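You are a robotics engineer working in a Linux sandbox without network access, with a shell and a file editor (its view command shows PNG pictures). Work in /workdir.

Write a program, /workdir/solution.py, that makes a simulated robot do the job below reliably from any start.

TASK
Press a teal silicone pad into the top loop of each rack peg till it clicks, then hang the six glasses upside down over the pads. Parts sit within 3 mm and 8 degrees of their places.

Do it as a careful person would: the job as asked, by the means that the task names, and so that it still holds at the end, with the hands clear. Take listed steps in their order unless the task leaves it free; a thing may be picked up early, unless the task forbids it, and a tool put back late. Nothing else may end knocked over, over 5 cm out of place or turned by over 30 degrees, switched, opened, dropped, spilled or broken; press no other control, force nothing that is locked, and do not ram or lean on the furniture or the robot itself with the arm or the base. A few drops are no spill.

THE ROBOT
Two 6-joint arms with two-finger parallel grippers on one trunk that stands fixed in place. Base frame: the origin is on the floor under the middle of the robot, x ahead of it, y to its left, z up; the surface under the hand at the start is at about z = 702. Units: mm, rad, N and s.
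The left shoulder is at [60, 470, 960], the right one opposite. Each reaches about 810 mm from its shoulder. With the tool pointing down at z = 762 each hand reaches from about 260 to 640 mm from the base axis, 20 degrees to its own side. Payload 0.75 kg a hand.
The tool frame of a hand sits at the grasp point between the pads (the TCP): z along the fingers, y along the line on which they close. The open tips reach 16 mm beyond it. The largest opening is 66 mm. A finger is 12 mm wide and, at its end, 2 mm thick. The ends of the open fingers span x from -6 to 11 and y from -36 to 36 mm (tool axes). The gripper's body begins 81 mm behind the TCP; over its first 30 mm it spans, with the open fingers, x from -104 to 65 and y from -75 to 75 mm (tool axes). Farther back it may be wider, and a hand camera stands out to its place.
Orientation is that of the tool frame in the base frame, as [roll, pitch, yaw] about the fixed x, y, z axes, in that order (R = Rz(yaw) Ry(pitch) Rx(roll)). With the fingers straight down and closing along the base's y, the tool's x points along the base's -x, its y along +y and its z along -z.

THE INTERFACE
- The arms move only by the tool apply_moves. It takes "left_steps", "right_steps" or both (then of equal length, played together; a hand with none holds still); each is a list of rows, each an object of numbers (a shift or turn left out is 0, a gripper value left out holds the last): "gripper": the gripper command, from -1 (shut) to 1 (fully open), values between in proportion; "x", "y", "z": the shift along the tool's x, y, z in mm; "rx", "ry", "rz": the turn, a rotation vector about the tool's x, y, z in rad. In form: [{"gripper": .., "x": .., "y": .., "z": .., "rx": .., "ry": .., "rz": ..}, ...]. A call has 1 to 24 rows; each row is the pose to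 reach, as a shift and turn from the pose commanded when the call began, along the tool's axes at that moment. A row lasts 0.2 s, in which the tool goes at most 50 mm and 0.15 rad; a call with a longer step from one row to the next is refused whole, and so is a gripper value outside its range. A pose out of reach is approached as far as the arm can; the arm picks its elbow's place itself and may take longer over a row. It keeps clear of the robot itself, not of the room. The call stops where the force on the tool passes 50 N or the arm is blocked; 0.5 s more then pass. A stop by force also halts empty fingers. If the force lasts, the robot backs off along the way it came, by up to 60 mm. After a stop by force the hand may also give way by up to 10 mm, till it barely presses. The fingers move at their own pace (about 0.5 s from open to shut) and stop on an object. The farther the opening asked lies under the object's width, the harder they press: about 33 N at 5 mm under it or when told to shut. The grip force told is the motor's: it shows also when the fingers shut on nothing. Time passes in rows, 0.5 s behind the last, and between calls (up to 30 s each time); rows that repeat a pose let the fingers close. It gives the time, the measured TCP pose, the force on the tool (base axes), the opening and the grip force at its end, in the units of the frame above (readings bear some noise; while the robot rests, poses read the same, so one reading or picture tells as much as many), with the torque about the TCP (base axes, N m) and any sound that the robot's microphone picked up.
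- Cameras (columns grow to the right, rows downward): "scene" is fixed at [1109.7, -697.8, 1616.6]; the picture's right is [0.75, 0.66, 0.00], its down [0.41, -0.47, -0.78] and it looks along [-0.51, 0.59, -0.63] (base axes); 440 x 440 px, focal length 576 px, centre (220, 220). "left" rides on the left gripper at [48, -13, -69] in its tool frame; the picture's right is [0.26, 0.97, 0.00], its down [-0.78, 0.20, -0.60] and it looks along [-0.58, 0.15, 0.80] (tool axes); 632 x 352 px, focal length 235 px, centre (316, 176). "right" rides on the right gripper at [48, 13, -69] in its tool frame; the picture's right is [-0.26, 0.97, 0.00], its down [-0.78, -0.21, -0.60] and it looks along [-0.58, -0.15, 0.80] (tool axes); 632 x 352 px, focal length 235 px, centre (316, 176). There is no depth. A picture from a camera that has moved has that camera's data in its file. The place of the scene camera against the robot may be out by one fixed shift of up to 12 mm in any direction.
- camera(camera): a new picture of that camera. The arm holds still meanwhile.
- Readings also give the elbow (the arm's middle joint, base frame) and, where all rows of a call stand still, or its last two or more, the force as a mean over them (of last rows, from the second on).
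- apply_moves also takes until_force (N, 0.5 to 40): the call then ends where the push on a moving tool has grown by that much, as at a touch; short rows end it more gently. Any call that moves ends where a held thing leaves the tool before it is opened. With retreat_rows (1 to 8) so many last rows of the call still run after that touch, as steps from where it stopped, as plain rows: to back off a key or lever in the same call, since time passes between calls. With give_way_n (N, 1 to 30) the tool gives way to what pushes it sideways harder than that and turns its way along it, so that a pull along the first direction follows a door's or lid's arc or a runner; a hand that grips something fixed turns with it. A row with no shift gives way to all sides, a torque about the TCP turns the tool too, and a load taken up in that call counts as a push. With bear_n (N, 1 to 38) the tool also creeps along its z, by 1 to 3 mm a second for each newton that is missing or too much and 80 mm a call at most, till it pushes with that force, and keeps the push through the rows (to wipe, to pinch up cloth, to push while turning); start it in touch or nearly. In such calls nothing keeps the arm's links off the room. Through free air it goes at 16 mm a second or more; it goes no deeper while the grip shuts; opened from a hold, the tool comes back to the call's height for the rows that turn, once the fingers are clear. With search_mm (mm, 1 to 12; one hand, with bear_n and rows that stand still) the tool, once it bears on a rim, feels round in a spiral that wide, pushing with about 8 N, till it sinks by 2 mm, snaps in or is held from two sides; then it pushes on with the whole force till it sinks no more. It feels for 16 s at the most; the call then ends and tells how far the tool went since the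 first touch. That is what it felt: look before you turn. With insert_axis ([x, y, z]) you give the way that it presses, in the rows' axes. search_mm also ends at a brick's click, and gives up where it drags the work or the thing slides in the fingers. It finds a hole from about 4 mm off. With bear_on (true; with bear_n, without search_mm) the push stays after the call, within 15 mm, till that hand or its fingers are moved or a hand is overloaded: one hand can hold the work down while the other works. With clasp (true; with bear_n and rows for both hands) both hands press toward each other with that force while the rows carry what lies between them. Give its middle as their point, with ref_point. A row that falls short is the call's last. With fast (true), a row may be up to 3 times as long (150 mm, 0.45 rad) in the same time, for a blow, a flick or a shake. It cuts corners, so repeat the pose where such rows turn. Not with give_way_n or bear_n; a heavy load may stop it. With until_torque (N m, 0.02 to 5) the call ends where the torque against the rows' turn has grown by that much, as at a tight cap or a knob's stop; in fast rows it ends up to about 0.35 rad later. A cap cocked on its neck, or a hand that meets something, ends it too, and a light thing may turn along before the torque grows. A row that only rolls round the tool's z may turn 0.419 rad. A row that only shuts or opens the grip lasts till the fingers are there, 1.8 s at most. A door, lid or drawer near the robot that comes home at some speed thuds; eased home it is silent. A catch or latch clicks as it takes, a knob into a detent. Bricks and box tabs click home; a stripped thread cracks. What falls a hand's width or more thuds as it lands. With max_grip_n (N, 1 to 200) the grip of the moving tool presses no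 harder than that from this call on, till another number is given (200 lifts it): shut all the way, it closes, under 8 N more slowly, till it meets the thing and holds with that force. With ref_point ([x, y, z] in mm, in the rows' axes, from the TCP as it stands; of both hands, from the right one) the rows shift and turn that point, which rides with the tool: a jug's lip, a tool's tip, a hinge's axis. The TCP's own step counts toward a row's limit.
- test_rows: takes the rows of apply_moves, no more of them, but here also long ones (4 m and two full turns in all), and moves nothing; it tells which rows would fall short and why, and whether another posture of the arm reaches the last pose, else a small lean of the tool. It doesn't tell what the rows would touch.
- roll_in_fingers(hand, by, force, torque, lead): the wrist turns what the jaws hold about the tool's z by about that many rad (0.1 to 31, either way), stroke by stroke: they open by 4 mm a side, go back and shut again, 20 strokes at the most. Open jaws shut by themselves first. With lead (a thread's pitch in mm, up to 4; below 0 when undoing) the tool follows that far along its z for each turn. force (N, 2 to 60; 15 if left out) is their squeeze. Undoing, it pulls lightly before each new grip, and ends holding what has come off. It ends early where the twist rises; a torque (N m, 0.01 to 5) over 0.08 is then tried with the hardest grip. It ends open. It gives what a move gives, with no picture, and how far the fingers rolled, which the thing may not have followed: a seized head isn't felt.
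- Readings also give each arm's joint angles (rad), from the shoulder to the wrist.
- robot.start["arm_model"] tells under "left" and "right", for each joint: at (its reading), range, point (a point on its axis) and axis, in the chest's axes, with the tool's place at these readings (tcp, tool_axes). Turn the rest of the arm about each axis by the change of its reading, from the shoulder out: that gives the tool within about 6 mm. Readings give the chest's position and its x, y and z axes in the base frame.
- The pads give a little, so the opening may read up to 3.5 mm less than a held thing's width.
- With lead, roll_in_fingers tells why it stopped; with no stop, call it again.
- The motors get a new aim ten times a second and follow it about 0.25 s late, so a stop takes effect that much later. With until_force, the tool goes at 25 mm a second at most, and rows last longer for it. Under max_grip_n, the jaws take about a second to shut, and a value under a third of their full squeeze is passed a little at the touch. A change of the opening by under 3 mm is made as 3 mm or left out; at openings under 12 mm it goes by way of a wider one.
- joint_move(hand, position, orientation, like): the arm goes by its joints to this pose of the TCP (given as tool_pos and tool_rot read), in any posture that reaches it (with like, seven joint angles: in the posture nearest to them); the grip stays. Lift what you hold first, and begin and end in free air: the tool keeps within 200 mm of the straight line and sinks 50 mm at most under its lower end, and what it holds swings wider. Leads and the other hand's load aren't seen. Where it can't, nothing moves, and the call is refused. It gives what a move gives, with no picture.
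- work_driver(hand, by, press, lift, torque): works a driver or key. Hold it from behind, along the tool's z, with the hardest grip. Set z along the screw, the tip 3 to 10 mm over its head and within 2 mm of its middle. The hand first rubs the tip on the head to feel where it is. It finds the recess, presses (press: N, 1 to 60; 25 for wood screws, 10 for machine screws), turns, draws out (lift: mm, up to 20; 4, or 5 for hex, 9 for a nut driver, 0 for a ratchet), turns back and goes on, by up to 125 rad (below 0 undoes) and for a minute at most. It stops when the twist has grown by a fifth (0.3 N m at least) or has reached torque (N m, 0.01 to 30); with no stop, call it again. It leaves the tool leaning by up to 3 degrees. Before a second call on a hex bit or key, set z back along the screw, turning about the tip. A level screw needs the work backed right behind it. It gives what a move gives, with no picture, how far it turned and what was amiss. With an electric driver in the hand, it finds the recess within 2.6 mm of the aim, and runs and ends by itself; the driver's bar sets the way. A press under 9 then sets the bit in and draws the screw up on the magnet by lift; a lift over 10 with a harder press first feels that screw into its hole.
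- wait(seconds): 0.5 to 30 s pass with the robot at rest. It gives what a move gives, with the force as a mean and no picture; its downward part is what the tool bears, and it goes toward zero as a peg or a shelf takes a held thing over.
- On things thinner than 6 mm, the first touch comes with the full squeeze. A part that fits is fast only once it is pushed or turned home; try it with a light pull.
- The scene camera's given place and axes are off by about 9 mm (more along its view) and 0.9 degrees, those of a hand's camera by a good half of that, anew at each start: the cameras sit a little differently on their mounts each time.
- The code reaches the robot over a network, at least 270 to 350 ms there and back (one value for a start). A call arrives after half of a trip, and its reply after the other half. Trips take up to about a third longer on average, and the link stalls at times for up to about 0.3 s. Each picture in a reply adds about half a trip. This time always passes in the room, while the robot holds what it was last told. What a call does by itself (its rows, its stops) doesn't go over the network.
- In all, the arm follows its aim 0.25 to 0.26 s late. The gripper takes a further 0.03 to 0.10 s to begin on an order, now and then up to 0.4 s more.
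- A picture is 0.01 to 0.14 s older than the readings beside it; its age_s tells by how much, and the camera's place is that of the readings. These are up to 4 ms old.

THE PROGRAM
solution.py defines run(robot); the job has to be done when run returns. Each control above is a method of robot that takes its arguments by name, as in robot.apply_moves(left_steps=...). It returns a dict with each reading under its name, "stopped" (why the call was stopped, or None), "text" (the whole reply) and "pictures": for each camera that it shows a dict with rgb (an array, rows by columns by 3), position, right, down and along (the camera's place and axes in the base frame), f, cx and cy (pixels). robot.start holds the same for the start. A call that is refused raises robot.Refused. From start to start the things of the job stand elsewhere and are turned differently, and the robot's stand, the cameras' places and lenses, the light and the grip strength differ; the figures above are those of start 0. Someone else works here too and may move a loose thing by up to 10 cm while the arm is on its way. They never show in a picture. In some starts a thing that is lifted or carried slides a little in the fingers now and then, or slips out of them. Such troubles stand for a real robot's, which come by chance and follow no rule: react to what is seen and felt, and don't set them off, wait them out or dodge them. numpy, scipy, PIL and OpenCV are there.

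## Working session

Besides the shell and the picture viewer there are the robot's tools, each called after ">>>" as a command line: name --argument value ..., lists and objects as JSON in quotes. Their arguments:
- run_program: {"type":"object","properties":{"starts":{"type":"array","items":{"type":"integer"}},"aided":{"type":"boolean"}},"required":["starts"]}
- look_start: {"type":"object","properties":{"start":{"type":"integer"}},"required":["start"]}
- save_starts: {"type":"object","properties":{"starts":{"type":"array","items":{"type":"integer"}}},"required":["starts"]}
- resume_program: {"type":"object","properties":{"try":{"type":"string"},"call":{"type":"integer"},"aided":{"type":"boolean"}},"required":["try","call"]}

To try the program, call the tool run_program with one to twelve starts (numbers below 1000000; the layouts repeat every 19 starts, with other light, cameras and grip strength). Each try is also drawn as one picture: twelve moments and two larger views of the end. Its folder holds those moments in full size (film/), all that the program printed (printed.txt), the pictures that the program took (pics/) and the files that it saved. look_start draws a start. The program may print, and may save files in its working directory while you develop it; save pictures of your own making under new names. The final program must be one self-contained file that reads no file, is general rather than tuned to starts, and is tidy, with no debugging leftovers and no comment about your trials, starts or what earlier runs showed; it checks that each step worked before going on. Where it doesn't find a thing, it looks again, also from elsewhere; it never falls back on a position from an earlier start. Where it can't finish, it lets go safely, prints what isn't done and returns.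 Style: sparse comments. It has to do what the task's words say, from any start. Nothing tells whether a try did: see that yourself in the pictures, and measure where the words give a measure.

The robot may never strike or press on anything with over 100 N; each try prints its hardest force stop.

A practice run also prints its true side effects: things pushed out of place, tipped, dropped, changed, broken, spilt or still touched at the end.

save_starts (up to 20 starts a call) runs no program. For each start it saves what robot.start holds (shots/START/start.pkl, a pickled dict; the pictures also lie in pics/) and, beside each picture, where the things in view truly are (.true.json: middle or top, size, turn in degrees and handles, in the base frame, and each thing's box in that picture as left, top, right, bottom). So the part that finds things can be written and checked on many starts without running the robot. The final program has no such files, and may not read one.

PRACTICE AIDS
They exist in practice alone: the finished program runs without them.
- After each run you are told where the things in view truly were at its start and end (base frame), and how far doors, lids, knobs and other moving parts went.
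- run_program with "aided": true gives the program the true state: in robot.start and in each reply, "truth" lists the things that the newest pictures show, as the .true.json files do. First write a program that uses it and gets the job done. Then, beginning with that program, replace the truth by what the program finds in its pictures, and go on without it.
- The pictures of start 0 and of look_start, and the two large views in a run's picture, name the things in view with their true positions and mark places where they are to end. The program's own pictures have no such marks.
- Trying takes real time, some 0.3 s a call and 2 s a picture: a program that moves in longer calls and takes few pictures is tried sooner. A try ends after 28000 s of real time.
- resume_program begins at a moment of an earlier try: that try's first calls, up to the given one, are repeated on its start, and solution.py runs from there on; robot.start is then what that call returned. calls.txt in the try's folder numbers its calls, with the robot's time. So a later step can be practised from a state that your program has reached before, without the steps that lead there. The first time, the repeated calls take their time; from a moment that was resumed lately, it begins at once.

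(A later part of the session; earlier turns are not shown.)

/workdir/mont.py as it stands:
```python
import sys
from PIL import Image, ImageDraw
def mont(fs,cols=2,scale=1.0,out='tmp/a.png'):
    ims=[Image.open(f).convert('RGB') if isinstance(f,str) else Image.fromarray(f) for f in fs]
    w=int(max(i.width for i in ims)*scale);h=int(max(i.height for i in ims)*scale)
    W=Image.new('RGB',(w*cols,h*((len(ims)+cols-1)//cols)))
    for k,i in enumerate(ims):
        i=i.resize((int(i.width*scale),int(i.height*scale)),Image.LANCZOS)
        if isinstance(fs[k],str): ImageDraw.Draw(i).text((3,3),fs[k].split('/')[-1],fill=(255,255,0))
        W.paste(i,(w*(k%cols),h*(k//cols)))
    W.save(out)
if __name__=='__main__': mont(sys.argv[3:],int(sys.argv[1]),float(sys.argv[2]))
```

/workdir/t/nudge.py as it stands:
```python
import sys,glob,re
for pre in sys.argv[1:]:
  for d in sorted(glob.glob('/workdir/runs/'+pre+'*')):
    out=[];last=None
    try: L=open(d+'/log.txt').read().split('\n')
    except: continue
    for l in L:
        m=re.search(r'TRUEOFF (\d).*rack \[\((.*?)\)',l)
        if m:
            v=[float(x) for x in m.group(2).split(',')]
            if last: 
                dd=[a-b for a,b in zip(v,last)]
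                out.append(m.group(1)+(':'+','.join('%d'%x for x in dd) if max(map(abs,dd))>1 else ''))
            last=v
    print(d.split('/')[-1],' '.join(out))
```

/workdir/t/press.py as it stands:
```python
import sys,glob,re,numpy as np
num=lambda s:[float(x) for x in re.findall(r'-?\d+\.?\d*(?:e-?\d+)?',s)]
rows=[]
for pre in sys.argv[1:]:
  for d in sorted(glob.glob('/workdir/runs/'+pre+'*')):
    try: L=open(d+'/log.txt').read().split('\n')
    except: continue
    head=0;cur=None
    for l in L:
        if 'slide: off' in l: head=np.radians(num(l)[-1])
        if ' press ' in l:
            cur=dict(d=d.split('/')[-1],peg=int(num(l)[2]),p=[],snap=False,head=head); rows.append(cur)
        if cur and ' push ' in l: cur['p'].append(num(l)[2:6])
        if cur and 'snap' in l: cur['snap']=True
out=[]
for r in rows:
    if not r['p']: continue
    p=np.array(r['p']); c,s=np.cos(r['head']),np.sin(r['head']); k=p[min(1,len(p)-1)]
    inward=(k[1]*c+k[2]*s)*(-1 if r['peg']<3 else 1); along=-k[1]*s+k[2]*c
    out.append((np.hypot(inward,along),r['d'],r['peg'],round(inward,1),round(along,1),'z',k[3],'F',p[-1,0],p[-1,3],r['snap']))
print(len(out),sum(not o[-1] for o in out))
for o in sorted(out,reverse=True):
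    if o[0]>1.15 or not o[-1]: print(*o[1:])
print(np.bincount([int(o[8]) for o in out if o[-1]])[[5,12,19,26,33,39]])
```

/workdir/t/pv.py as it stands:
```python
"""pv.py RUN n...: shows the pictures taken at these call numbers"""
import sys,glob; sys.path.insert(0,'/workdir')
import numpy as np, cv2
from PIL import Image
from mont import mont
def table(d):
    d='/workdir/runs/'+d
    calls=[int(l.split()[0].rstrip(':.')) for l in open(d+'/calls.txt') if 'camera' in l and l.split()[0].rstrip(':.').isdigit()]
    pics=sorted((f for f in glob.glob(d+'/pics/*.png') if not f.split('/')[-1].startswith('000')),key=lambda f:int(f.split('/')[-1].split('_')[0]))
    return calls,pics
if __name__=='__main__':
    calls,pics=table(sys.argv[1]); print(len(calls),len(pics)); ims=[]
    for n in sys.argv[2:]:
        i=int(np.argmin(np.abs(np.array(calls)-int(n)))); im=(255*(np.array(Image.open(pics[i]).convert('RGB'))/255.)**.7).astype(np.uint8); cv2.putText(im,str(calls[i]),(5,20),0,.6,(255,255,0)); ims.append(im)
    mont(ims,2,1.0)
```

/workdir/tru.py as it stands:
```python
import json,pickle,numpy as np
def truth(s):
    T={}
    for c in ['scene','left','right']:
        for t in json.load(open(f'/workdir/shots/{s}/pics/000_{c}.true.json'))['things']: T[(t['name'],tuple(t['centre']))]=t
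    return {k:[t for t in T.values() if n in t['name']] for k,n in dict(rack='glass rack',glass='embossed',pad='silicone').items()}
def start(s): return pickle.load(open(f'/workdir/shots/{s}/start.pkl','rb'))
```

>>> run_program --starts '[12,15,16,18,21,25,32,20]' --aided true

```text
start 12: the program ran to its end; ended at 1712 s after 774 calls; force stops 2, the hardest at 50 N; side effects: drip tray was pushed out of place; picture: runs/068_start12/film.png
truly, at the start (base frame, mm): embossed glass middle [375.0, 415.0, 748.0], turned -102.0 degrees; embossed glass middle [510.0, 428.0, 748.0], turned -69.0 degrees; embossed glass middle [401.0, 299.0, 748.0], turned 99.0 degrees; embossed glass middle [557.0, 191.0, 748.0], turned 30.0 degrees; embossed glass middle [520.0, 316.0, 748.0], turned -84.0 degrees; embossed glass middle [758.0, 328.0, 748.0], turned -66.0 degrees; silicone pad middle [624.0, -192.0, 704.0], turned -137.0 degrees; silicone pad middle [509.0, -183.0, 704.0], turned 108.0 degrees; silicone pad middle [404.0, -7.0, 704.0], turned 83.0 degrees; silicone pad middle [584.0, -353.0, 704.0], turned 80.0 degrees; silicone pad middle [450.0, -90.0, 704.0], turned -59.0 degrees; silicone pad middle [476.0, -311.0, 704.0], turned -98.0 degrees; glass rack middle [593.0, 11.0, 811.0], turned -78.0 degrees; drip tray middle [593.0, 11.0, 704.0], turned -78.0 degrees
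truly, at the end (base frame, mm): embossed glass middle [490.0, -182.0, 831.0], turned 176.0 degrees; embossed glass middle [545.0, -102.0, 831.0], turned 142.0 degrees; embossed glass middle [383.0, -110.0, 832.0], turned 179.0 degrees; embossed glass middle [444.0, -37.0, 831.0], turned 6.0 degrees; embossed glass middle [429.0, -250.0, 831.0], turned -134.0 degrees; embossed glass middle [332.0, -179.0, 831.0], turned 71.0 degrees; glass rack middle [432.0, -142.0, 811.0], turned -127.0 degrees
truly, parts that move: tea box flap turns from 0 (shut) to 160 (open) degrees: 134.4 at the start, 134.4 to 134.4 on the way, 134.4 at the end
Gave up a step: the right arm was stopped in row 6 (right hand): the arm was blocked (hand on something outside); the commanded pose is now the measured one
Not done: the rack isn't back in its place

start 15: the program ran to its end; ended at 1701 s after 763 calls; force stops 0; side effects: none; picture: runs/068_start15/film.png
truly, at the start (base frame, mm): embossed glass middle [374.0, 353.0, 750.0], turned -90.0 degrees; embossed glass middle [483.0, 402.0, 750.0], turned -63.0 degrees; embossed glass middle [394.0, 201.0, 750.0], turned -129.0 degrees; embossed glass middle [548.0, 200.0, 750.0], turned 7.0 degrees; embossed glass middle [626.0, 347.0, 750.0], turned -157.0 degrees; embossed glass middle [653.0, 201.0, 750.0], turned 111.0 degrees; silicone pad middle [564.0, -206.0, 706.0], turned 81.0 degrees; silicone pad middle [450.0, -174.0, 706.0], turned -151.0 degrees; silicone pad middle [317.0, -108.0, 706.0], turned -65.0 degrees; silicone pad middle [446.0, -9.0, 706.0], turned 32.0 degrees; silicone pad middle [486.0, -283.0, 706.0], turned 22.0 degrees; silicone pad middle [542.0, -272.0, 706.0],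 turned 96.0 degrees; glass rack middle [599.0, -12.0, 812.0], turned -79.0 degrees; drip tray middle [599.0, -12.0, 706.0], turned -79.0 degrees
truly, at the end (base frame, mm): embossed glass middle [661.0, -11.0, 833.0], turned -153.0 degrees; embossed glass middle [641.0, 81.0, 833.0], turned -158.0 degrees; embossed glass middle [535.0, -38.0, 833.0], turned 62.0 degrees; embossed glass middle [681.0, -102.0, 833.0], turned -48.0 degrees; embossed glass middle [516.0, 56.0, 833.0], turned -161.0 degrees; embossed glass middle [555.0, -128.0, 833.0], turned -92.0 degrees
truly, parts that move: bottle flip cap turns from 0 (shut) to 150 (open) degrees: 139.4 at the start, 139.4 to 139.4 on the way, 139.4 at the end; tea box flap turns from 0 (shut) to 160 (open) degrees: 152.1 at the start, 152.1 to 152.1 on the way, 152.1 at the end

start 16: the program ran to its end; ended at 1587 s after 733 calls; force stops 0; side effects: none; picture: runs/068_start16/film.png
truly, at the start (base frame, mm): embossed glass middle [355.0, 384.0, 752.0], turned -62.0 degrees; embossed glass middle [493.0, 338.0, 752.0], turned -55.0 degrees; embossed glass middle [374.0, 166.0, 752.0], turned 133.0 degrees; embossed glass middle [509.0, 201.0, 752.0], turned 21.0 degrees; embossed glass middle [676.0, 366.0, 752.0], turned -29.0 degrees; embossed glass middle [711.0, 215.0, 752.0], turned -116.0 degrees; silicone pad middle [408.0, -72.0, 708.0], turned -167.0 degrees; silicone pad middle [445.0, -179.0, 708.0], turned 3.0 degrees; silicone pad middle [329.0, -184.0, 708.0], turned 10.0 degrees; silicone pad middle [437.0, -263.0, 708.0], turned 39.0 degrees; silicone pad middle [545.0, -239.0, 708.0], turned -104.0 degrees; silicone pad middle [530.0, -178.0, 708.0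], turned 23.0 degrees; glass rack middle [564.0, 1.0, 815.0], turned -80.0 degrees; drip tray middle [564.0, 1.0, 708.0], turned -80.0 degrees; folded paper middle [595.0, -297.0, 706.0], its own corners [[587.0, -235.0, 713.0], [596.0, -361.0, 700.0], [604.0, -360.0, 700.0], [592.0, -234.0, 713.0]], 100% lying open
truly, at the end (base frame, mm): embossed glass middle [626.0, 2.0, 835.0], turned -166.0 degrees; embossed glass middle [608.0, 95.0, 835.0], turned 53.0 degrees; embossed glass middle [499.0, -25.0, 835.0], turned 138.0 degrees; embossed glass middle [642.0, -89.0, 835.0], turned 106.0 degrees; embossed glass middle [482.0, 73.0, 835.0], turned 118.0 degrees; embossed glass middle [518.0, -112.0, 835.0], turned -42.0 degrees
truly, parts that move: tea box flap turns from 0 (shut) to 160 (open) degrees: 143.9 at the start, 143.9 to 143.9 on the way, 143.9 at the end

start 18: the program ran to its end; ended at 2217 s after 1003 calls; force stops 0; side effects: none; picture: runs/068_start18/film.png
truly, at the start (base frame, mm): embossed glass middle [438.0, 396.0, 756.0], turned -151.0 degrees; embossed glass middle [668.0, 424.0, 756.0], turned 145.0 degrees; embossed glass middle [386.0, 41.0, 756.0], turned 57.0 degrees; embossed glass middle [646.0, 146.0, 756.0], turned 4.0 degrees; embossed glass middle [690.0, 301.0, 756.0], turned 171.0 degrees; embossed glass middle [454.0, 206.0, 756.0], turned -82.0 degrees; silicone pad middle [397.0, -367.0, 712.0], turned -165.0 degrees; silicone pad middle [418.0, -186.0, 712.0], turned 168.0 degrees; silicone pad middle [225.0, -350.0, 712.0], turned 161.0 degrees; silicone pad middle [498.0, -321.0, 712.0], turned 36.0 degrees; silicone pad middle [412.0, -70.0, 712.0], turned 40.0 degrees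; silicone pad middle [510.0, -228.0, 712.0], turned -134.0 degrees; glass rack middle [558.0, -45.0, 818.0], turned -86.0 degrees; drip tray middle [558.0, -45.0, 711.0], turned -86.0 degrees; folded paper middle [554.0, -345.0, 709.0], its own corners [[554.0, -282.0, 717.0], [549.0, -408.0, 704.0], [556.0, -408.0, 704.0], [559.0, -282.0, 717.0]], 100% lying open; folded paper middle [644.0, -277.0, 710.0], its own corners [[581.0, -328.0, 704.0], [678.0, -283.0, 704.0], [647.0, -242.0, 704.0], [577.0, -324.0, 704.0]], 100% lying open
truly, at the end (base frame, mm): embossed glass middle [624.0, -54.0, 839.0], turned -84.0 degrees; embossed glass middle [629.0, -147.0, 839.0], turned 92.0 degrees; embossed glass middle [502.0, -155.0, 839.0], turned -85.0 degrees; embossed glass middle [489.0, 32.0, 839.0], turned -49.0 degrees; embossed glass middle [495.0, -62.0, 839.0], turned 127.0 degrees; embossed glass middle [616.0, 41.0, 839.0], turned 61.0 degrees; tea box flap middle [546.0, -483.0, 795.0], turned to 148.7 degrees (shut 0.0, open 160.0); crisp box middle [484.0, -589.0, 727.0], turned -107.0 degrees; folded paper middle [554.0, -345.0, 709.0], its own corners [[554.0, -282.0, 717.0], [549.0, -408.0, 704.0], [556.0, -408.0, 704.0], [559.0, -282.0, 717.0]], 100% lying open
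truly, parts that move: tea box flap turns from 0 (shut) to 160 (open) degrees: 148.7 at the start, 148.7 to 148.7 on the way, 148.7 at the end

start 21: the program ran to its end; ended at 1771 s after 794 calls; force stops 0; side effects: none; picture: runs/068_start21/film.png
truly, at the start (base frame, mm): embossed glass middle [260.0, 490.0, 761.0], turned 22.0 degrees; embossed glass middle [446.0, 540.0, 761.0], turned -26.0 degrees; embossed glass middle [372.0, 335.0, 761.0], turned 56.0 degrees; embossed glass middle [343.0, 184.0, 761.0], turned 13.0 degrees; embossed glass middle [529.0, 464.0, 761.0], turned 91.0 degrees; embossed glass middle [675.0, 287.0, 761.0], turned 121.0 degrees; silicone pad middle [417.0, -72.0, 717.0], turned 109.0 degrees; silicone pad middle [513.0, -118.0, 717.0], turned 129.0 degrees; silicone pad middle [334.0, 44.0, 717.0], turned 163.0 degrees; silicone pad middle [454.0, -173.0, 717.0], turned 102.0 degrees; silicone pad middle [593.0, -56.0, 717.0], turned -61.0 degrees; silicone pad middle [540.0, -197.0, 717.0], turned -145.0 degrees; glass rack middle [521.0, 138.0, 823.0], turned -72.0 degrees; drip tray middle [521.0, 138.0, 717.0], turned -72.0 degrees; folded paper middle [591.0, -154.0, 714.0], its own corners [[575.0, -93.0, 722.0], [601.0, -216.0, 709.0], [608.0, -215.0, 709.0], [581.0, -92.0, 722.0]], 100% lying open; folded paper middle [665.0, -66.0, 715.0], its own corners [[627.0, -138.0, 714.0], [700.0, -60.0, 709.0], [654.0, -33.0, 709.0], [622.0, -136.0, 714.0]], 100% lying open
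truly, at the end (base frame, mm): embossed glass middle [587.0, 146.0, 844.0], turned 174.0 degrees; embossed glass middle [612.0, 55.0, 844.0], turned -160.0 degrees; embossed glass middle [463.0, 112.0, 844.0], turned -67.0 degrees; embossed glass middle [560.0, 237.0, 844.0], turned 52.0 degrees; embossed glass middle [437.0, 203.0, 844.0], turned 131.0 degrees; embossed glass middle [489.0, 22.0, 844.0], turned -53.0 degrees; crisp box middle [583.0, -407.0, 733.0], turned -93.0 degrees; glass rack middle [522.0, 138.0, 823.0], turned -74.0 degrees
truly, parts that move: tea box flap turns from 0 (shut) to 160 (open) degrees: 150.3 at the start, 150.3 to 150.3 on the way, 150.3 at the end; bottle flip cap turns from 0 (shut) to 150 (open) degrees: 128 at the start, 128 to 128 on the way, 128 at the end; left table drawer slides from 0 (shut) to 440 (open) mm: 79.9 at the start, 79.9 to 79.9 on the way, 79.9 at the end

start 25: the program ran to its end; ended at 1616 s after 749 calls; force stops 0; side effects: none; picture: runs/068_start25/film.png
truly, at the start (base frame, mm): embossed glass middle [402.0, 429.0, 760.0], turned -114.0 degrees; embossed glass middle [506.0, 563.0, 760.0], turned -70.0 degrees; embossed glass middle [433.0, 274.0, 760.0], turned 77.0 degrees; embossed glass middle [570.0, 280.0, 760.0], turned 38.0 degrees; embossed glass middle [592.0, 422.0, 760.0], turned 63.0 degrees; embossed glass middle [763.0, 236.0, 760.0], turned 87.0 degrees; silicone pad middle [488.0, -210.0, 716.0], turned -108.0 degrees; silicone pad middle [448.0, 93.0, 716.0], turned 14.0 degrees; silicone pad middle [393.0, -197.0, 716.0], turned 87.0 degrees; silicone pad middle [583.0, -144.0, 716.0], turned 146.0 degrees; silicone pad middle [457.0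, -8.0, 716.0], turned 178.0 degrees; silicone pad middle [553.0, -226.0, 716.0], turned -79.0 degrees; glass rack middle [609.0, 81.0, 823.0], turned -80.0 degrees; drip tray middle [609.0, 81.0, 716.0], turned -80.0 degrees
truly, at the end (base frame, mm): embossed glass middle [402.0, 429.0, 760.0], turned -114.0 degrees; embossed glass middle [506.0, 563.0, 760.0], turned -70.0 degrees; embossed glass middle [433.0, 274.0, 760.0], turned 77.0 degrees; embossed glass middle [570.0, 280.0, 760.0], turned 38.0 degrees; embossed glass middle [592.0, 422.0, 760.0], turned 63.0 degrees; embossed glass middle [763.0, 236.0, 760.0], turned 87.0 degrees; silicone pad middle [528.0, 162.0, 878.0], turned -12.0 degrees; silicone pad middle [538.0, 68.0, 878.0], turned -150.0 degrees; silicone pad middle [236.0, -192.0, 716.0], turned 49.0 degrees; silicone pad middle [655.0, 176.0, 878.0], turned -128.0 degrees; silicone pad middle [675.0, -11.0, 878.0], turned 25.0 degrees; silicone pad middle [665.0, 81.0, 878.0], turned -34.0 degrees; tea box flap middle [653.0, -366.0, 784.0], turned to 144.5 degrees (shut 0.0, open 160.0); crisp box middle [592.0, -468.0, 730.0], turned -101.0 degrees
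truly, parts that move: tea box flap turns from 0 (shut) to 160 (open) degrees: 144.5 at the start, 144.5 to 144.5 on the way, 144.5 at the end
Gave up a step: a pad lies where no hand can get at it
Not done: 1 pads aren't in
Not done: 6 glasses aren't hung

start 32: the program ran to its end; ended at 1608 s after 732 calls; force stops 0; side effects: none; picture: runs/068_start32/film.png
truly, at the start (base frame, mm): embossed glass middle [332.0, 488.0, 757.0], turned -32.0 degrees; embossed glass middle [673.0, 448.0, 757.0], turned -94.0 degrees; embossed glass middle [351.0, 362.0, 757.0], turned -69.0 degrees; embossed glass middle [348.0, 231.0, 757.0], turned -150.0 degrees; embossed glass middle [572.0, 375.0, 757.0], turned 95.0 degrees; embossed glass middle [683.0, 254.0, 757.0], turned -83.0 degrees; silicone pad middle [514.0, -230.0, 714.0], turned 104.0 degrees; silicone pad middle [573.0, -60.0, 714.0], turned -149.0 degrees; silicone pad middle [375.0, -251.0, 714.0], turned 134.0 degrees; silicone pad middle [396.0, 32.0, 714.0], turned 84.0 degrees; silicone pad middle [432.0, -67.0, 714.0], turned 12.0 degrees; silicone pad middle [516.0, -118.0, 714.0], turned 171.0 degrees; glass rack middle [536.0, 110.0, 818.0], turned -79.0 degrees
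truly, at the end (base frame, mm): embossed glass middle [598.0, 110.0, 838.0], turned -149.0 degrees; embossed glass middle [459.0, 180.0, 838.0], turned -175.0 degrees; embossed glass middle [473.0, 89.0, 838.0], turned 36.0 degrees; embossed glass middle [582.0, 201.0, 838.0], turned 107.0 degrees; embossed glass middle [612.0, 20.0, 838.0], turned 93.0 degrees; embossed glass middle [489.0, 0.0, 838.0], turned 2.0 degrees; tea box flap middle [577.0, -281.0, 789.0], turned to 143.0 degrees (shut 0.0, open 160.0); crisp box middle [536.0, -439.0, 729.0], turned -99.0 degrees
truly, parts that move: tea box flap turns from 0 (shut) to 160 (open) degrees: 143 at the start, 143 to 143 on the way, 143 at the end; left table drawer slides from 0 (shut) to 440 (open) mm: 38.2 at the start, 38.2 to 38.2 on the way, 38.2 at the end

start 20: the program ran to its end; ended at 1689 s after 756 calls; force stops 0; side effects: none; picture: runs/068_start20/film.png
truly, at the start (base frame, mm): embossed glass middle [371.0, 392.0, 764.0], turned 136.0 degrees; embossed glass middle [561.0, 312.0, 764.0], turned 93.0 degrees; embossed glass middle [418.0, 177.0, 764.0], turned 144.0 degrees; embossed glass middle [552.0, 142.0, 764.0], turned 24.0 degrees; embossed glass middle [695.0, 306.0, 764.0], turned 107.0 degrees; embossed glass middle [699.0, 152.0, 764.0], turned 84.0 degrees; silicone pad middle [366.0, -76.0, 720.0], turned -110.0 degrees; silicone pad middle [368.0, -395.0, 720.0], turned 88.0 degrees; silicone pad middle [212.0, -242.0, 720.0], turned -22.0 degrees; silicone pad middle [454.0, -246.0, 720.0], turned 103.0 degrees; silicone pad middle [386.0, -332.0, 720.0], turned -69.0 degrees; silicone pad middle [396.0, -205.0, 720.0], turned -6.0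 degrees; glass rack middle [546.0, -65.0, 826.0], turned -91.0 degrees; drip tray middle [546.0, -65.0, 720.0], turned -91.0 degrees; folded paper middle [516.0, -364.0, 717.0], its own corners [[521.0, -301.0, 725.0], [505.0, -426.0, 712.0], [512.0, -427.0, 712.0], [526.0, -301.0, 725.0]], 100% lying open
truly, at the end (base frame, mm): embossed glass middle [614.0, -85.0, 847.0], turned 128.0 degrees; embossed glass middle [615.0, 9.0, 847.0], turned -118.0 degrees; embossed glass middle [484.0, -81.0, 847.0], turned 10.0 degrees; embossed glass middle [610.0, -177.0, 847.0], turned 90.0 degrees; embossed glass middle [489.0, 14.0, 847.0], turned 139.0 degrees; embossed glass middle [483.0, -172.0, 847.0], turned 166.0 degrees; folded paper middle [516.0, -364.0, 717.0], its own corners [[521.0, -301.0, 725.0], [505.0, -426.0, 712.0], [512.0, -427.0, 712.0], [526.0, -301.0, 725.0]], 100% lying open; tea box flap middle [743.0, -377.0, 1001.0], turned to 127.9 degrees (shut 0.0, open 160.0); crisp box middle [425.0, -600.0, 736.0], turned -112.0 degrees; folded paper middle [560.0, -415.0, 715.0], its own corners [[579.0, -356.0, 712.0], [534.0, -472.0, 720.0], [541.0, -475.0, 719.0], [584.0, -358.0, 712.0]], 100% lying open; folded paper middle [571.0, -453.0, 723.0], its own corners [[506.0, -454.0, 723.0], [636.0, -459.0, 725.0], [636.0, -452.0, 724.0], [506.0, -448.0, 723.0]], 100% lying open; folded paper middle [575.0, -399.0, 720.0], its own corners [[516.0, -385.0, 718.0], [600.0, -425.0, 717.0], [610.0, -390.0, 715.0], [517.0, -380.0, 717.0]], 100% lying open
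truly, parts that move: tea box flap turns from 0 (shut) to 160 (open) degrees: 127.9 at the start, 127.9 to 127.9 on the way, 127.9 at the end; left table drawer slides from 0 (shut) to 440 (open) mm: 0 at the start, 0 to 0 on the way, 0 at the end
```

```bash
cd /workdir; ./F 068; python t/nudge.py 068; python t/press.py 068
```

```text
== 068_start12
174 389 slide: off 413.06 [591.09 7.39] 11.43
188 427 slide: off 18.75 [378.72 -226. ] -31.73
676 1517 slide: off 410.37 [382.32 -227.46] -29.98
684 1540 ! stopped in row 8 (right hand): the held thing left the tool; the commanded pose is now the measured one None
687 1546 FAILED the right arm was stopped in row 8 (right hand): the held thing left the tool; the commanded pose is now the measured one
691 1552 slide: off 251.79 [485.34 -68.7 ] -38.88
697 1565 ! stopped in row 6 (right hand): the arm was blocked (hand on something outside); the commanded pose is now the measured one None
702 1574 FAILED the right arm was stopped in row 6 (right hand): the arm was blocked (hand on something outside); the commanded pose is now 
706 1580 slide: off 250.83 [485.42 -69.16] -38.35
710 1590 ! stopped in row 10 (right hand): the force on the tool passed its limit at 50 N 
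713 1596 FAILED the right arm was stopped in row 10 (right hand): the force on the tool passed its limit at 50 N 
717 1601 slide: off 250.81 [484.7 -68.71] -38.14
723 1615 ! stopped in row 6 (right hand): the arm was blocked (hand on something outside); the commanded pose is now the measured one None
728 1624 FAILED the right arm was stopped in row 6 (right hand): the arm was blocked (hand on something outside); the commanded pose is now 
732 1630 slide: off 250.26 [486.08 -69.41] -38.3
737 1641 ! stopped in row 4 (right hand): the force on the tool passed its limit at 50 N 
740 1647 FAILED the right arm was stopped in row 4 (right hand): the force on the tool passed its limit at 50 N 
744 1652 slide: off 250.62 [484.73 -69.37] -37.92
751 1668 ! stopped in row 4 (right hand): the arm was blocked (hand on something outside); the commanded pose is now the measured one None
754 1673 FAILED the right arm was stopped in row 4 (right hand): the arm was blocked (hand on something outside); the commanded pose is now 
758 1679 slide: off 250.38 [485.7 -69.82] -38.11
765 1695 ! stopped in row 6 (right hand): the arm was blocked (hand on something outside); the commanded pose is now the measured one None
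770 1704 FAILED the right arm was stopped in row 6 (right hand): the arm was blocked (hand on something outside); the commanded pose is now 
774 1712 END [0.25 0.39 0.92 1.06 1.39 1.18]
== 068_start15
200 470 slide: off 411.12 [599.5 -9.07] 11.14
216 511 slide: off 10.11 [395.18 -228.06] -34.53
744 1651 slide: off 414.59 [391.84 -240.15] -34.36
759 1692 slide: off 6.4 [598.27 -11.36] 12.55
763 1700 END [0.31 0.49 1.06 0.64 1.33 0.48]
== 068_start16
204 446 slide: off 363.24 [567.93 0. ] 10.24
218 480 slide: off 9.86 [382.88 -187.48] -33.06
714 1542 slide: off 366.49 [382.35 -189.31] -34.03
729 1578 slide: off 3.98 [564.92 -0.74] 10.75
733 1587 END [0.9 1.52 1.26 0.52 1.02 0.89]
== 068_start18
186 428 slide: off 330.36 [568.22 -36.43] 4.1
203 467 slide: off 5.59 [388.09 -193.23] -36.69
466 996 FAILED the right hand doesn't get hold of a glass
524 1140 ! stopped in row 9 (right hand): the held thing left the tool; the commanded pose is now the measured one thud
524 1140 FAILED the right arm was stopped in row 9 (right hand): the held thing left the tool; the commanded pose is now the measured one
854 1868 FAILED a glass wasn't found
984 2170 slide: off 328.69 [385.7 -194.39] -33.94
999 2208 slide: off 6.57 [566.67 -40.11] 5.28
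1003 2217 END [0.88 0.66 0.79 0.64 0.19 0.75]
== 068_start20
166 382 slide: off 271.9 [544.83 -72.57] -2.33
183 419 slide: off 1.93 [392.78 -158.02] -42.7
210 474 FAILED a pad has moved
737 1645 slide: off 254.29 [402.31 -154.19] -40.22
752 1680 slide: off 8.91 [548.98 -78.82] -2.43
756 1689 END [0.45 1.29 1.46 0.84 0.56 0.3 ]
== 068_start21
231 526 slide: off 463.56 [522.06 135.62] 17.22
248 572 slide: off 8.5 [366.96 -218.57] -16.23
760 1689 slide: off 455.19 [370.2 -217.55] -15.95
779 1740 slide: off 43.6 [501.18 128.14] 8.07
790 1761 slide: off 6.9 [523.2 134.66] 15.14
794 1771 END [0.91 0.77 1.16 0.74 0.79 1.07]
== 068_start25
202 436 slide: off 459.86 [603.45 75.14] 9.28
217 476 slide: off 9.8 [384.2 -229.31] -27.64
297 632 FAILED a pad has moved
363 767 ! right OOR row 18 (row 18: the arm would meet the robot's body; short by 21.0 mm and 0.07 rad)
364 767 FAILED a pad lies where no hand can get at it
405 858 ! right OOR row 20 (row 20: the arm would meet the robot's body; short by 27.0 mm and 0.087 rad)
407 859 FAILED a pad lies where no hand can get at it
466 985 ! right OOR row 14 (row 14: the arm would meet the robot's body; short by 24.0 mm and 0.087 rad)
467 985 FAILED a pad lies where no hand can get at it
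508 1078 ! right OOR row 20 (row 20: the arm would meet the robot's body; short by 25.0 mm and 0.087 rad)
510 1079 FAILED a pad lies where no hand can get at it
551 1172 ! right OOR row 20 (row 20: the arm would meet the robot's body; short by 27.0 mm and 0.087 rad)
553 1173 FAILED a pad lies where no hand can get at it
594 1267 ! right OOR row 20 (row 20: the arm would meet the robot's body; short by 30.0 mm and 0.105 rad)
596 1268 FAILED a pad lies where no hand can get at it
637 1362 ! right OOR row 20 (row 20: the arm would meet the robot's body; short by 29.0 mm and 0.105 rad)
639 1363 FAILED a pad lies where no hand can get at it
680 1457 ! right OOR row 20 (row 20: the arm would meet the robot's body; short by 29.0 mm and 0.105 rad)
682 1458 FAILED a pad lies where no hand can get at it
723 1552 ! right OOR row 20 (row 20: the arm would meet the robot's body; short by 31.0 mm and 0.105 rad)
725 1553 FAILED a pad lies where no hand can get at it
728 1561 slide: off 455.12 [386.56 -229.48] -27.56
745 1608 slide: off 15.47 [597.53 80.38] 5.76
749 1616 END []
== 068_start32
219 486 slide: off 434.85 [537.63 106.75] 10.92
236 529 slide: off 12.16 [366. -221.27] -18.41
697 1525 slide: off 434.0 [367.22 -221.79] -18.65
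713 1571 slide: off 24.43 [527.04 103.04] 5.74
728 1598 slide: off 7.16 [535.95 105.78] 9.18
732 1607 END [1.17 0.35 0.52 0.36 0.45 0.85]
068_start12 4 0 2 3 5 1 4 4 0 2 3 5
068_start15 4 4 0 2 3:2,-1,0 3 5 5 1 4 0 2 3 5
068_start16 4 0 2 3 5 1 4 0 2 3 3 3 5
068_start18 4 5:-3,2,1 5 1 4 0 2 3 5
068_start20 4 0 0 0 2 2 2 3 5 1 4 0 2 3 5
068_start21 1 4 4 0 2 3 3 5 5 5 1 4 0 2 3 5
068_start25 
068_start32 1 4 0 2 3 5 1 4 0 2 3 5
49 3
068_start16 1 1.1 -1.8 z 2.77 F 5.0 2.77 True
068_start32 0 0.8 -1.8 z 0.97 F 12.0 0.97 True
068_start16 2 1.0 -1.6 z -0.28 F 12.0 -0.28 True
068_start12 1 -1.4 0.9 z 1.82 F 19.0 0.36 True
068_start32 2 -1.4 0.8 z 4.3 F 5.0 4.3 True
068_start15 0 -1.4 -0.5 z 1.95 F 33.0 -3.72 True
068_start16 3 0.8 1.2 z 3.21 F 5.0 3.21 True
068_start18 3 1.1 -0.7 z 1.8 F 26.0 -3.42 True
068_start12 5 0.7 1.1 z 3.87 F 26.0 -3.19 True
068_start15 5 1.3 0.1 z 3.94 F 33.0 -14.21 False
068_start21 4 -0.1 1.3 z 3.99 F 26.0 2.61 True
068_start25 0 0.1 1.2 z 3.33 F 19.0 2.25 True
068_start15 1 -1.0 0.7 z 1.65 F 26.0 0.66 True
068_start21 2 -1.2 0.1 z 3.28 F 26.0 1.99 True
068_start18 5 -0.9 -0.1 z 5.44 F 39.0 -1.06 False
068_start15 1 -0.3 0.8 z 2.73 F 33.0 -3.26 FalseTraceback (most recent call last):
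  File "/workdir/t/press.py", line 24, in <module>
    print(np.bincount([int(o[8]) for o in out if o[-1]])[[5,12,19,26,33,39]])
          ~~~~~~~~~~~~~~~~~~~~~~~~~~~~~~~~~~~~~~~~~~~~~~^^^^^^^^^^^^^^^^^^^^
IndexError: index 39 is out of bounds for axis 0 with size 34
```

View /workdir/runs/068_start12/film.png

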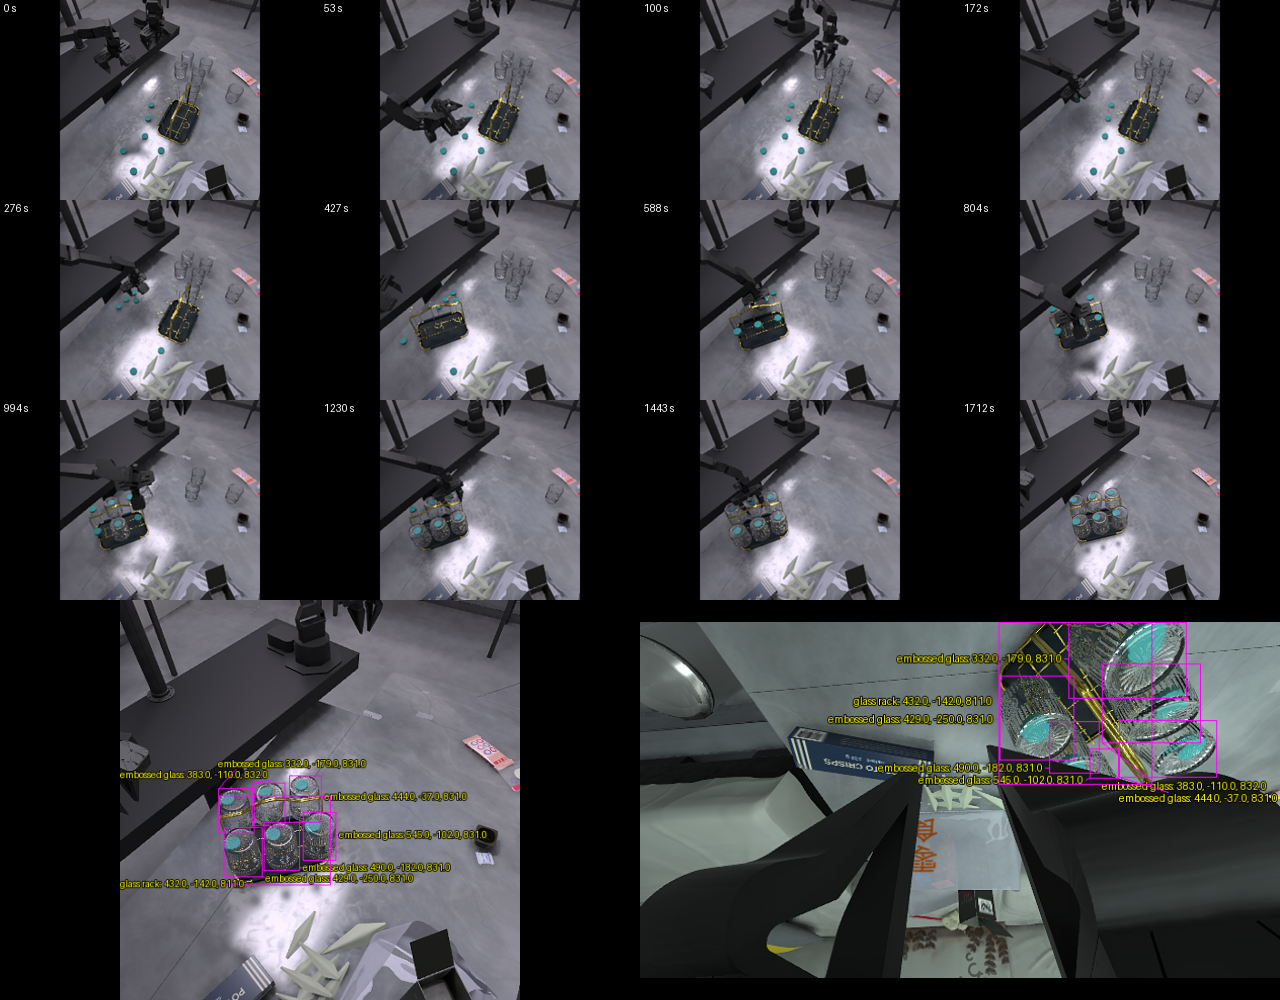

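```bash
cd /workdir && ./L 068_start12 | awk '$1>=672 && $1<=706'; ./L 068_start25 | grep "aside\|survey\|FAILED\| pad right\| pad left\|between\|in the way" | awk '$1<=410'
```

```text
672 1508 hung [-0.23 -1.03 3.98] [-0.14 0.27] 0.53 off [-1.27 -0.57]
672 1508 TRUEOFF 5 [0. 0.] err [-1.27 -0.57] tilt 180 rack [(384.0, -227.0, -120.0)]
676 1517 by pads [0. 0. 0.69 -2.17 1.95 0. ] [0.93]
676 1517 true glass rack [384.0, -227.0, 811.0] est-true [0.8 2.37 -4.49] tilt 0 yaw -120.0
676 1517 slide: off 410.37 [382.32 -227.46] -29.98
676 1517 true tray [384.0, -227.0, 704.0] est-true [0.8 2.37 -3.99] tilt 0 yaw -120.0
676 1517 hold right -30.0 0.0 90.0 7.77 15
676 1517 hold left -40.0 20.0 -90.0 3.56 15
681 1530 lag [-6.7 -13.07 -9.38] lead [0.71 -0.31 -1.49 -0.68 -0.84 0.24] 4.6 [-13.8 -13.8 0. ]
682 1534 lag [6.84 -7.76 5.06] lead [1.79 0.23 -1.53 0.14 -0.89 -0.07] 3.4 [-13.3 -16.9 1.6]
683 1537 lag [4.15 -0.33 0.38] lead [2.19 -0.1 -0.92 0.1 -0.75 0.14] 0.0 [-11.4 -17.3 0.3]
684 1540 ! stopped in row 8 (right hand): the held thing left the tool; the commanded pose is now the measured one None
687 1546 FAILED the right arm was stopped in row 8 (right hand): the held thing left the tool; the commanded pose is now the measured one
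689 1549 by pads [0. 0. -26.33 -21.33 -45.21 0. ] [0.46]
689 1549 true glass rack [429.0, -141.0, 811.0] est-true [58.56 76.16 -4.49] tilt 0 yaw -127.0
689 1549 survey 0 pads [] glasses []
691 1552 by pads [0. 0. -1.01 0.42 -0.72 0. ] [0.58]
691 1552 true glass rack [429.0, -141.0, 811.0] est-true [58.45 75.33 -4.49] tilt 0 yaw -127.0
691 1552 slide: off 251.79 [485.34 -68.7 ] -38.88
691 1552 true tray [429.0, -140.0, 704.0] est-true [58.44 74.33 -3.99] tilt 0 yaw -127.0
691 1552 hold right -30.0 0.0 90.0 7.77 6
691 1552 hold left -30.0 0.0 -90.0 7.77 6
697 1565 ! stopped in row 6 (right hand): the arm was blocked (hand on something outside); the commanded pose is now the measured one None
702 1574 FAILED the right arm was stopped in row 6 (right hand): the arm was blocked (hand on something outside); the commanded pose is now the measured one
704 1577 by pads [0. 0. -1.93 24.09 -10.89 0. ] [0.58]
704 1577 true glass rack [430.0, -141.0, 811.0] est-true [56.74 75.08 -4.49] tilt 0 yaw -127.0
704 1577 survey 0 pads [] glasses []
706 1580 by pads [0. 0. -0.08 0.73 0.33 0. ] [0.57]
706 1580 true glass rack [430.0, -141.0, 811.0] est-true [57.52 74.88 -4.49] tilt 0 yaw -127.0
706 1580 slide: off 250.83 [485.42 -69.16] -38.35
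706 1580 true tray [429.0, -140.0, 704.0] est-true [58.52 73.88 -3.99] tilt 0 yaw -127.0
706 1580 hold right -30.0 0.0 90.0 7.77 6
706 1580 hold left -30.0 0.0 -90.0 7.77 6
85 185 survey 25 pads [[443.0, 89.0], [452.0, -10.0], [577.0, -148.0], [545.0, -230.0], [481.0, -213.0], [386.0, -200.0]] glasses [[430.0, 271.0], [400.0, 426.0], [588.0,
85 185 in the way [0, 1, 2, 3, 4, 5] []
88 194 pad right [386.9 -199.91 725.74] [0.62 0.18 -0.31] 0.86 lean 0.0 
92 200 between [-1.01 -0.34 0.36] 0.98
95 204 aside [258. -128. 726.05] lean 0.08
100 217 in the way [0, 1, 2, 3, 4] []
102 221 pad right [481.43 -213.59 725.94] [0.35 -0.13 -0.11] 1.0 lean 0.0 
106 227 between [-0.5 0.73 0.35] 0.98
109 232 aside [258. -62. 726.05] lean 0.34
114 246 in the way [0, 1, 2, 3] []
116 250 pad right [546.06 -229.78 726.01] [0.64 0.29 -0.04] 1.0 lean 0.0 
119 255 between [-0.64 0.46 0.49] 0.98
122 260 aside [258. 4. 726.05] lean 0.59
127 274 in the way [0, 1, 2] []
129 278 pad right [451.66 -10.31 726.13] [-0.1 0.17 0.09] 0.96 lean 15.0 
133 284 between [-0.59 -0.9 0.37] 1.0
136 288 aside [269. -403. 726.05] lean 15.31
142 306 in the way [0, 1] []
144 311 pad right [576.77 -147.66 726.03] [-0.09 0.36 -0.02] 1.0 lean 15.0 
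147 315 between [-0.17 0.19 -0.34] 1.0
150 320 aside [313. -29. 726.05] lean 14.93
155 334 in the way [0] []
157 339 pad right [442.66 89.92 725.92] [-0.45 0.66 -0.13] 1.0 lean 30.0 
165 351 between [0.28 0.25 -0.18] 1.0
168 356 aside [280. -469. 726.05] lean 29.93
174 373 in the way [] []
199 428 survey 9 pads [[314.0, -25.0], [261.0, 7.0], [272.0, -403.0], [259.0, -128.0], [261.0, -61.0], [282.0, -468.0]] glasses [[430.0, 271.0], [400.0, 426.0], [588.0, 4
199 428 in the way [] []
219 482 pad right [313.39 -25.17 724.91] [-1.06 -0.3 -0.12] 0.92 lean 0.0 
222 486 between [-0.51 0.08 0.18] 0.98
241 525 pad right [260.14 4.28 724.36] [-0.74 -3.08 -0.07] 0.94 lean 0.0 
244 530 between [-1.27 0.32 0.91] 0.96
266 574 pad right [267.86 -402.85 724.24] [-3.88 0.64 0.07] 1.0 lean 15.0 
272 583 between [-0.11 0.48 0.32] 1.0
294 625 pad right [258.34 -126.98 724.53] [-0.54 1.03 -0.13] 0.92 lean 0.0 
296 628 between [0. 0. -0.] 0.0
297 632 FAILED a pad has moved
336 708 survey 15 pads [[230.0, -193.0], [260.0, -61.0], [282.0, -469.0]] glasses [[588.0, 418.0], [400.0, 426.0], [430.0, 271.0], [566.0, 277.0], [760.0, 232.0], [504.0,
341 720 pad right [260.09 -60.35 724.59] [-0.13 0.36 -0.03] 0.9 lean 0.0 
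345 726 between [-1.02 0.23 0.68] 0.94
364 767 pad right [224.3 -192.84 725.4 ] [-5.96 0. 0.75] 0.0 lean 15.0 [-1. -0. 0.]
364 767 FAILED a pad lies where no hand can get at it
400 839 survey 15 pads [[282.0, -469.0], [230.0, -192.0]] glasses [[588.0, 418.0], [400.0, 426.0], [430.0, 271.0], [566.0, 277.0], [760.0, 232.0], [504.0, 559.0]]
407 859 pad right [224.19 -192.23 725.35] [-5.96 0. 0.75] 0.0 lean 15.0 [-1. -0. 0.]
407 859 FAILED a pad lies where no hand can get at it
```

```bash
cd /workdir && ./L 068_start15 | awk '/press 1/,/press 2/' ; ./L 068_start15 | awk '/press 5/,/glass/' | head -40;  ./L 068_start18 | awk '/press 5/,/glass/' | head -40
```

```text
263 600 press 1 46
266 608 held [-0.35 0.07 -4.26] 0.85 30.8
270 615 touch [1.7 0.08 6.81]
274 622 touch [0.35 0.57 4.66]
275 624 push 5 [0.58 0.49 2.93] [0.4 -0.4 9.1] 32.5
276 626 push 12 [0.67 0.49 2.73] [-2.2 -2. 14.4] 32.5
277 628 push 19 [0.48 0.19 1.83] [0. 0.3 19. ] 32.5
278 630 push 26 [0.22 0.57 -1.57] [2.2 1.9 20.4] 32.5
279 633 push 33 [-0.1 0.28 -3.26] [4.4 3.2 25.2] 32.5
283 640 shows 1.0
283 640 press 1 14
290 653 touch [0.9 0.35 3.02]
291 655 push 5 [1.24 0.11 1.65] [2.8 1.7 12.9] 14.6
292 657 push 12 [1.22 0.01 1.65] [0.4 0.5 18.4] 14.6
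293 659 push 19 [1.32 -0.19 1.65] [-2.9 -1. 21.6] 14.6
294 661 ! None snap
294 661 push 26 [0.69 -0.38 0.66] [4. 2.1 29.4] 14.5
298 669 shows 1.0
300 674 pad right [258.42 -138.34 714.7 ] [0.43 0.3 -0.1 ] 0.98 lean 0.0 
304 680 between [-0.91 0.41 0.5 ] 0.98
305 683 gripped 30.8
307 686 held [0.42 0.02 -1.06] 0.91 30.8
307 686 press 2 46
375 817 press 5 46
378 824 held [-0.69 0.44 1.55] 0.94 32.5
382 832 touch [0.65 -0.61 4.37]
383 834 push 5 [1.31 -0.37 4.14] [-4.6 -1.8 17.7] 32.5
384 836 push 12 [1.13 -0.67 3.94] [-3.2 -0.5 21.8] 32.5
385 838 push 19 [1.22 -0.59 2.84] [-0.9 1.5 24.3] 32.5
386 839 push 26 [0.98 -1.14 1.03] [-0.6 1.5 25.6] 32.5
387 841 push 33 [-8.07 -9.11 -14.21] [1.3 1.7 7.9] 29.9
391 849 shows 1.0
391 849 press 5 14
399 863 touch [1.88 1.82 4.92]
403 870 touch [-0.43 0.62 4.07]
404 872 push 5 [-0.55 0.86 2.89] [0.3 1.2 13.8] 13.9
405 874 push 12 [-0.33 0.76 2.8 ] [0.1 1. 19. ] 13.9
406 876 push 19 [-0.33 0.66 2.7 ] [-2. -0.9 25.4] 13.9
407 878 ! None snap
407 878 push 26 [-0.64 0.06 1.8 ] [0.3 0.8 29.2] 13.8
411 885 shows 1.0
411 885 glass [374. 356.5 699.83] left lean 4.01
352 752 press 5 46
355 759 held [-1.69 0.78 3.35] 0.94 32.6
360 768 touch [1.53 2.46 7.82]
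367 780 touch [-0.19 -1.61 5.59]
371 786 touch [0.1 1.43 8.34]
372 788 push 5 [-0.12 1. 6.36] [-1.6 -5.2 18.5] 32.6
373 790 push 12 [-0.77 0.39 5.44] [-3.4 -5.8 20.3] 32.6
374 793 push 19 [-0.76 0.27 5.33] [-1.1 -2. 26.4] 32.6
375 795 push 26 [-0.81 0.32 3.2 ] [-0.1 -1.9 27.6] 32.6
376 797 push 33 [-0.93 0.21 1.99] [0.9 -1.4 28.6] 32.6
377 799 push 39 [-1.26 -0.07 -1.06] [3.9 1.6 29.9] 32.6
381 806 shows 1.0
381 806 press 5 14
386 816 touch [0.19 0.89 3.38]
387 818 push 5 [0.46 0.88 3.29] [-1.9 -3.5 15.3] 13.7
388 820 push 12 [0.45 0.77 3.18] [1. -2.1 20. ] 13.7
389 822 ! None snap
389 822 push 19 [0.6 -0.05 2.27] [1.3 -0.4 27.8] 13.7
393 829 shows 1.0
393 829 glass [443. 401.5 709.5] left lean 4.01
```

```bash
cd /workdir && python t/pv.py 068_start25 294 296 364 407 && grep -n "^36[2-4]" runs/068_start25/calls.txt | cut -c1-400; ls runs/068_start25/*.pkl | tr '\n' ' ' | sed 's#runs/068_start25/##g'; cat t/o17.py | head -30; cat t/o6.py | head -40
```

```text
254 254
362:362 762.2 s apply_moves
363:363 766.6 s apply_moves
364:364 766.9 s camera
keep.pkl state_100.pkl state_114.pkl state_127.pkl state_142.pkl state_155.pkl state_174.pkl state_199.pkl state_217.pkl state_239.pkl state_264.pkl state_291.pkl state_297.pkl state_361.pkl state_364.pkl state_407.pkl state_464.pkl state_467.pkl state_510.pkl state_553.pkl state_596.pkl state_639.pkl state_682.pkl state_725.pkl state_85.pkl import sys,pickle; sys.path.insert(0,'/workdir'); sys.path.insert(0,'/workdir/t')
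from o6 import *
def offline(folder,n,s=0):
    d=pickle.load(open('/workdir/runs/%s/state_%d.pkl'%(folder,n),'rb')); cell=fake(s)
    for s,a in cell.arms.items(): vars(a).update(d['arms'][s])
    vars(cell.estimate).update(d['estimate']); vars(cell).update({k:v for k,v in d.items() if k not in ('arms','left','right','estimate','_W')}); return cell
if __name__=='__main__':
    import o14
    c=offline('055_start13',140)
    def follow(self,path,loaded=False,rest=2,width=None):
        self.q=self.goal=path[-1]
        if width is not None: self.width=width
        if len(path)>25 and self.pad is not None:
            for i,q in enumerate(path):
                P=self.forward(q)@self.pad
                if i%3==0: print(i,P[:3,3].round(),angle_between(P[:3,2],Z)/DEG)
    Arm.follow=follow
    set_aside(c,o14.pick(c,1))
import sys,time; sys.path.insert(0,'/workdir'); sys.path.insert(0,'/workdir/t')
from lib import *
import lib
from tru import truth,start
from lay import base,P
class R: pass
def fake(s):
    r=R(); r.start=start(s); c=Cell(r); T=truth(s); t=T['rack'][0]
    c.estimate.mean[:4]=*t['centre'][:2],t['foot_top_z'][0],(t['yaw']+90)*DEG
    c.glasses=[np.r_[g['centre'][:2],c.table] for g in T['glass']]; c.pads=[np.r_[g['centre'][:2],c.table+16] for g in T['pad']]
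    for a in c.arms.values(): a.q=a.goal=a.inverse(rest_pose(a))
    return c
if __name__=='__main__':
  ims=[]; lib._S['quiet']=True
  for s in range(19):
    c=fake(s); way=plan_slide(c); im=base(s); out=np.vstack([ring(32,0,16)[i*4:i*4+5]+np.multiply(q,(55,100,0)) for i,q in enumerate(((1,1,0),(-1,1,0),(-1,-1,0),(1,-1,0)))])
    L=[]
    for p in list(c.pads):
        keep=c.pads; c.pads=[q for q in keep if q is not p]; T,lean=pad_grips(c,p); g=choose_low(c,c.right,T,52,50*lean); c.pads=keep; L.append(None if g is None else round(angle_between(g[:3,2],-Z)/DEG))
    for w in way[[7,9,11,13,15]]: cv2.polylines(im,[np.array([P(b) for b in place(w,out)])],True,(200,150,0))
    c.pads=[]; H=[]; like=None
    for i,w in enumerate(way[[0,7,9,11,13,15]]):
        c.right.width=30 if i==0 else 4
        try: like=post_grip(c,w,POST_IN_TOOL,like); H.append('%.0f/%.2f'%(heading_of(like[:3,2])/DEG,c.right.leeway(like)))
        except Failed: H.append('--')
    print(s,way[-1][:2,3].round(),round(heading_of(way[-1][:3,0])/DEG),round(norm((place(way[-1],LOOPS)-SHOULDER['right'])[:,:2]).max()),*H,L)
    ims.append(im)
  from mont import mont
  mont(ims,4)
```

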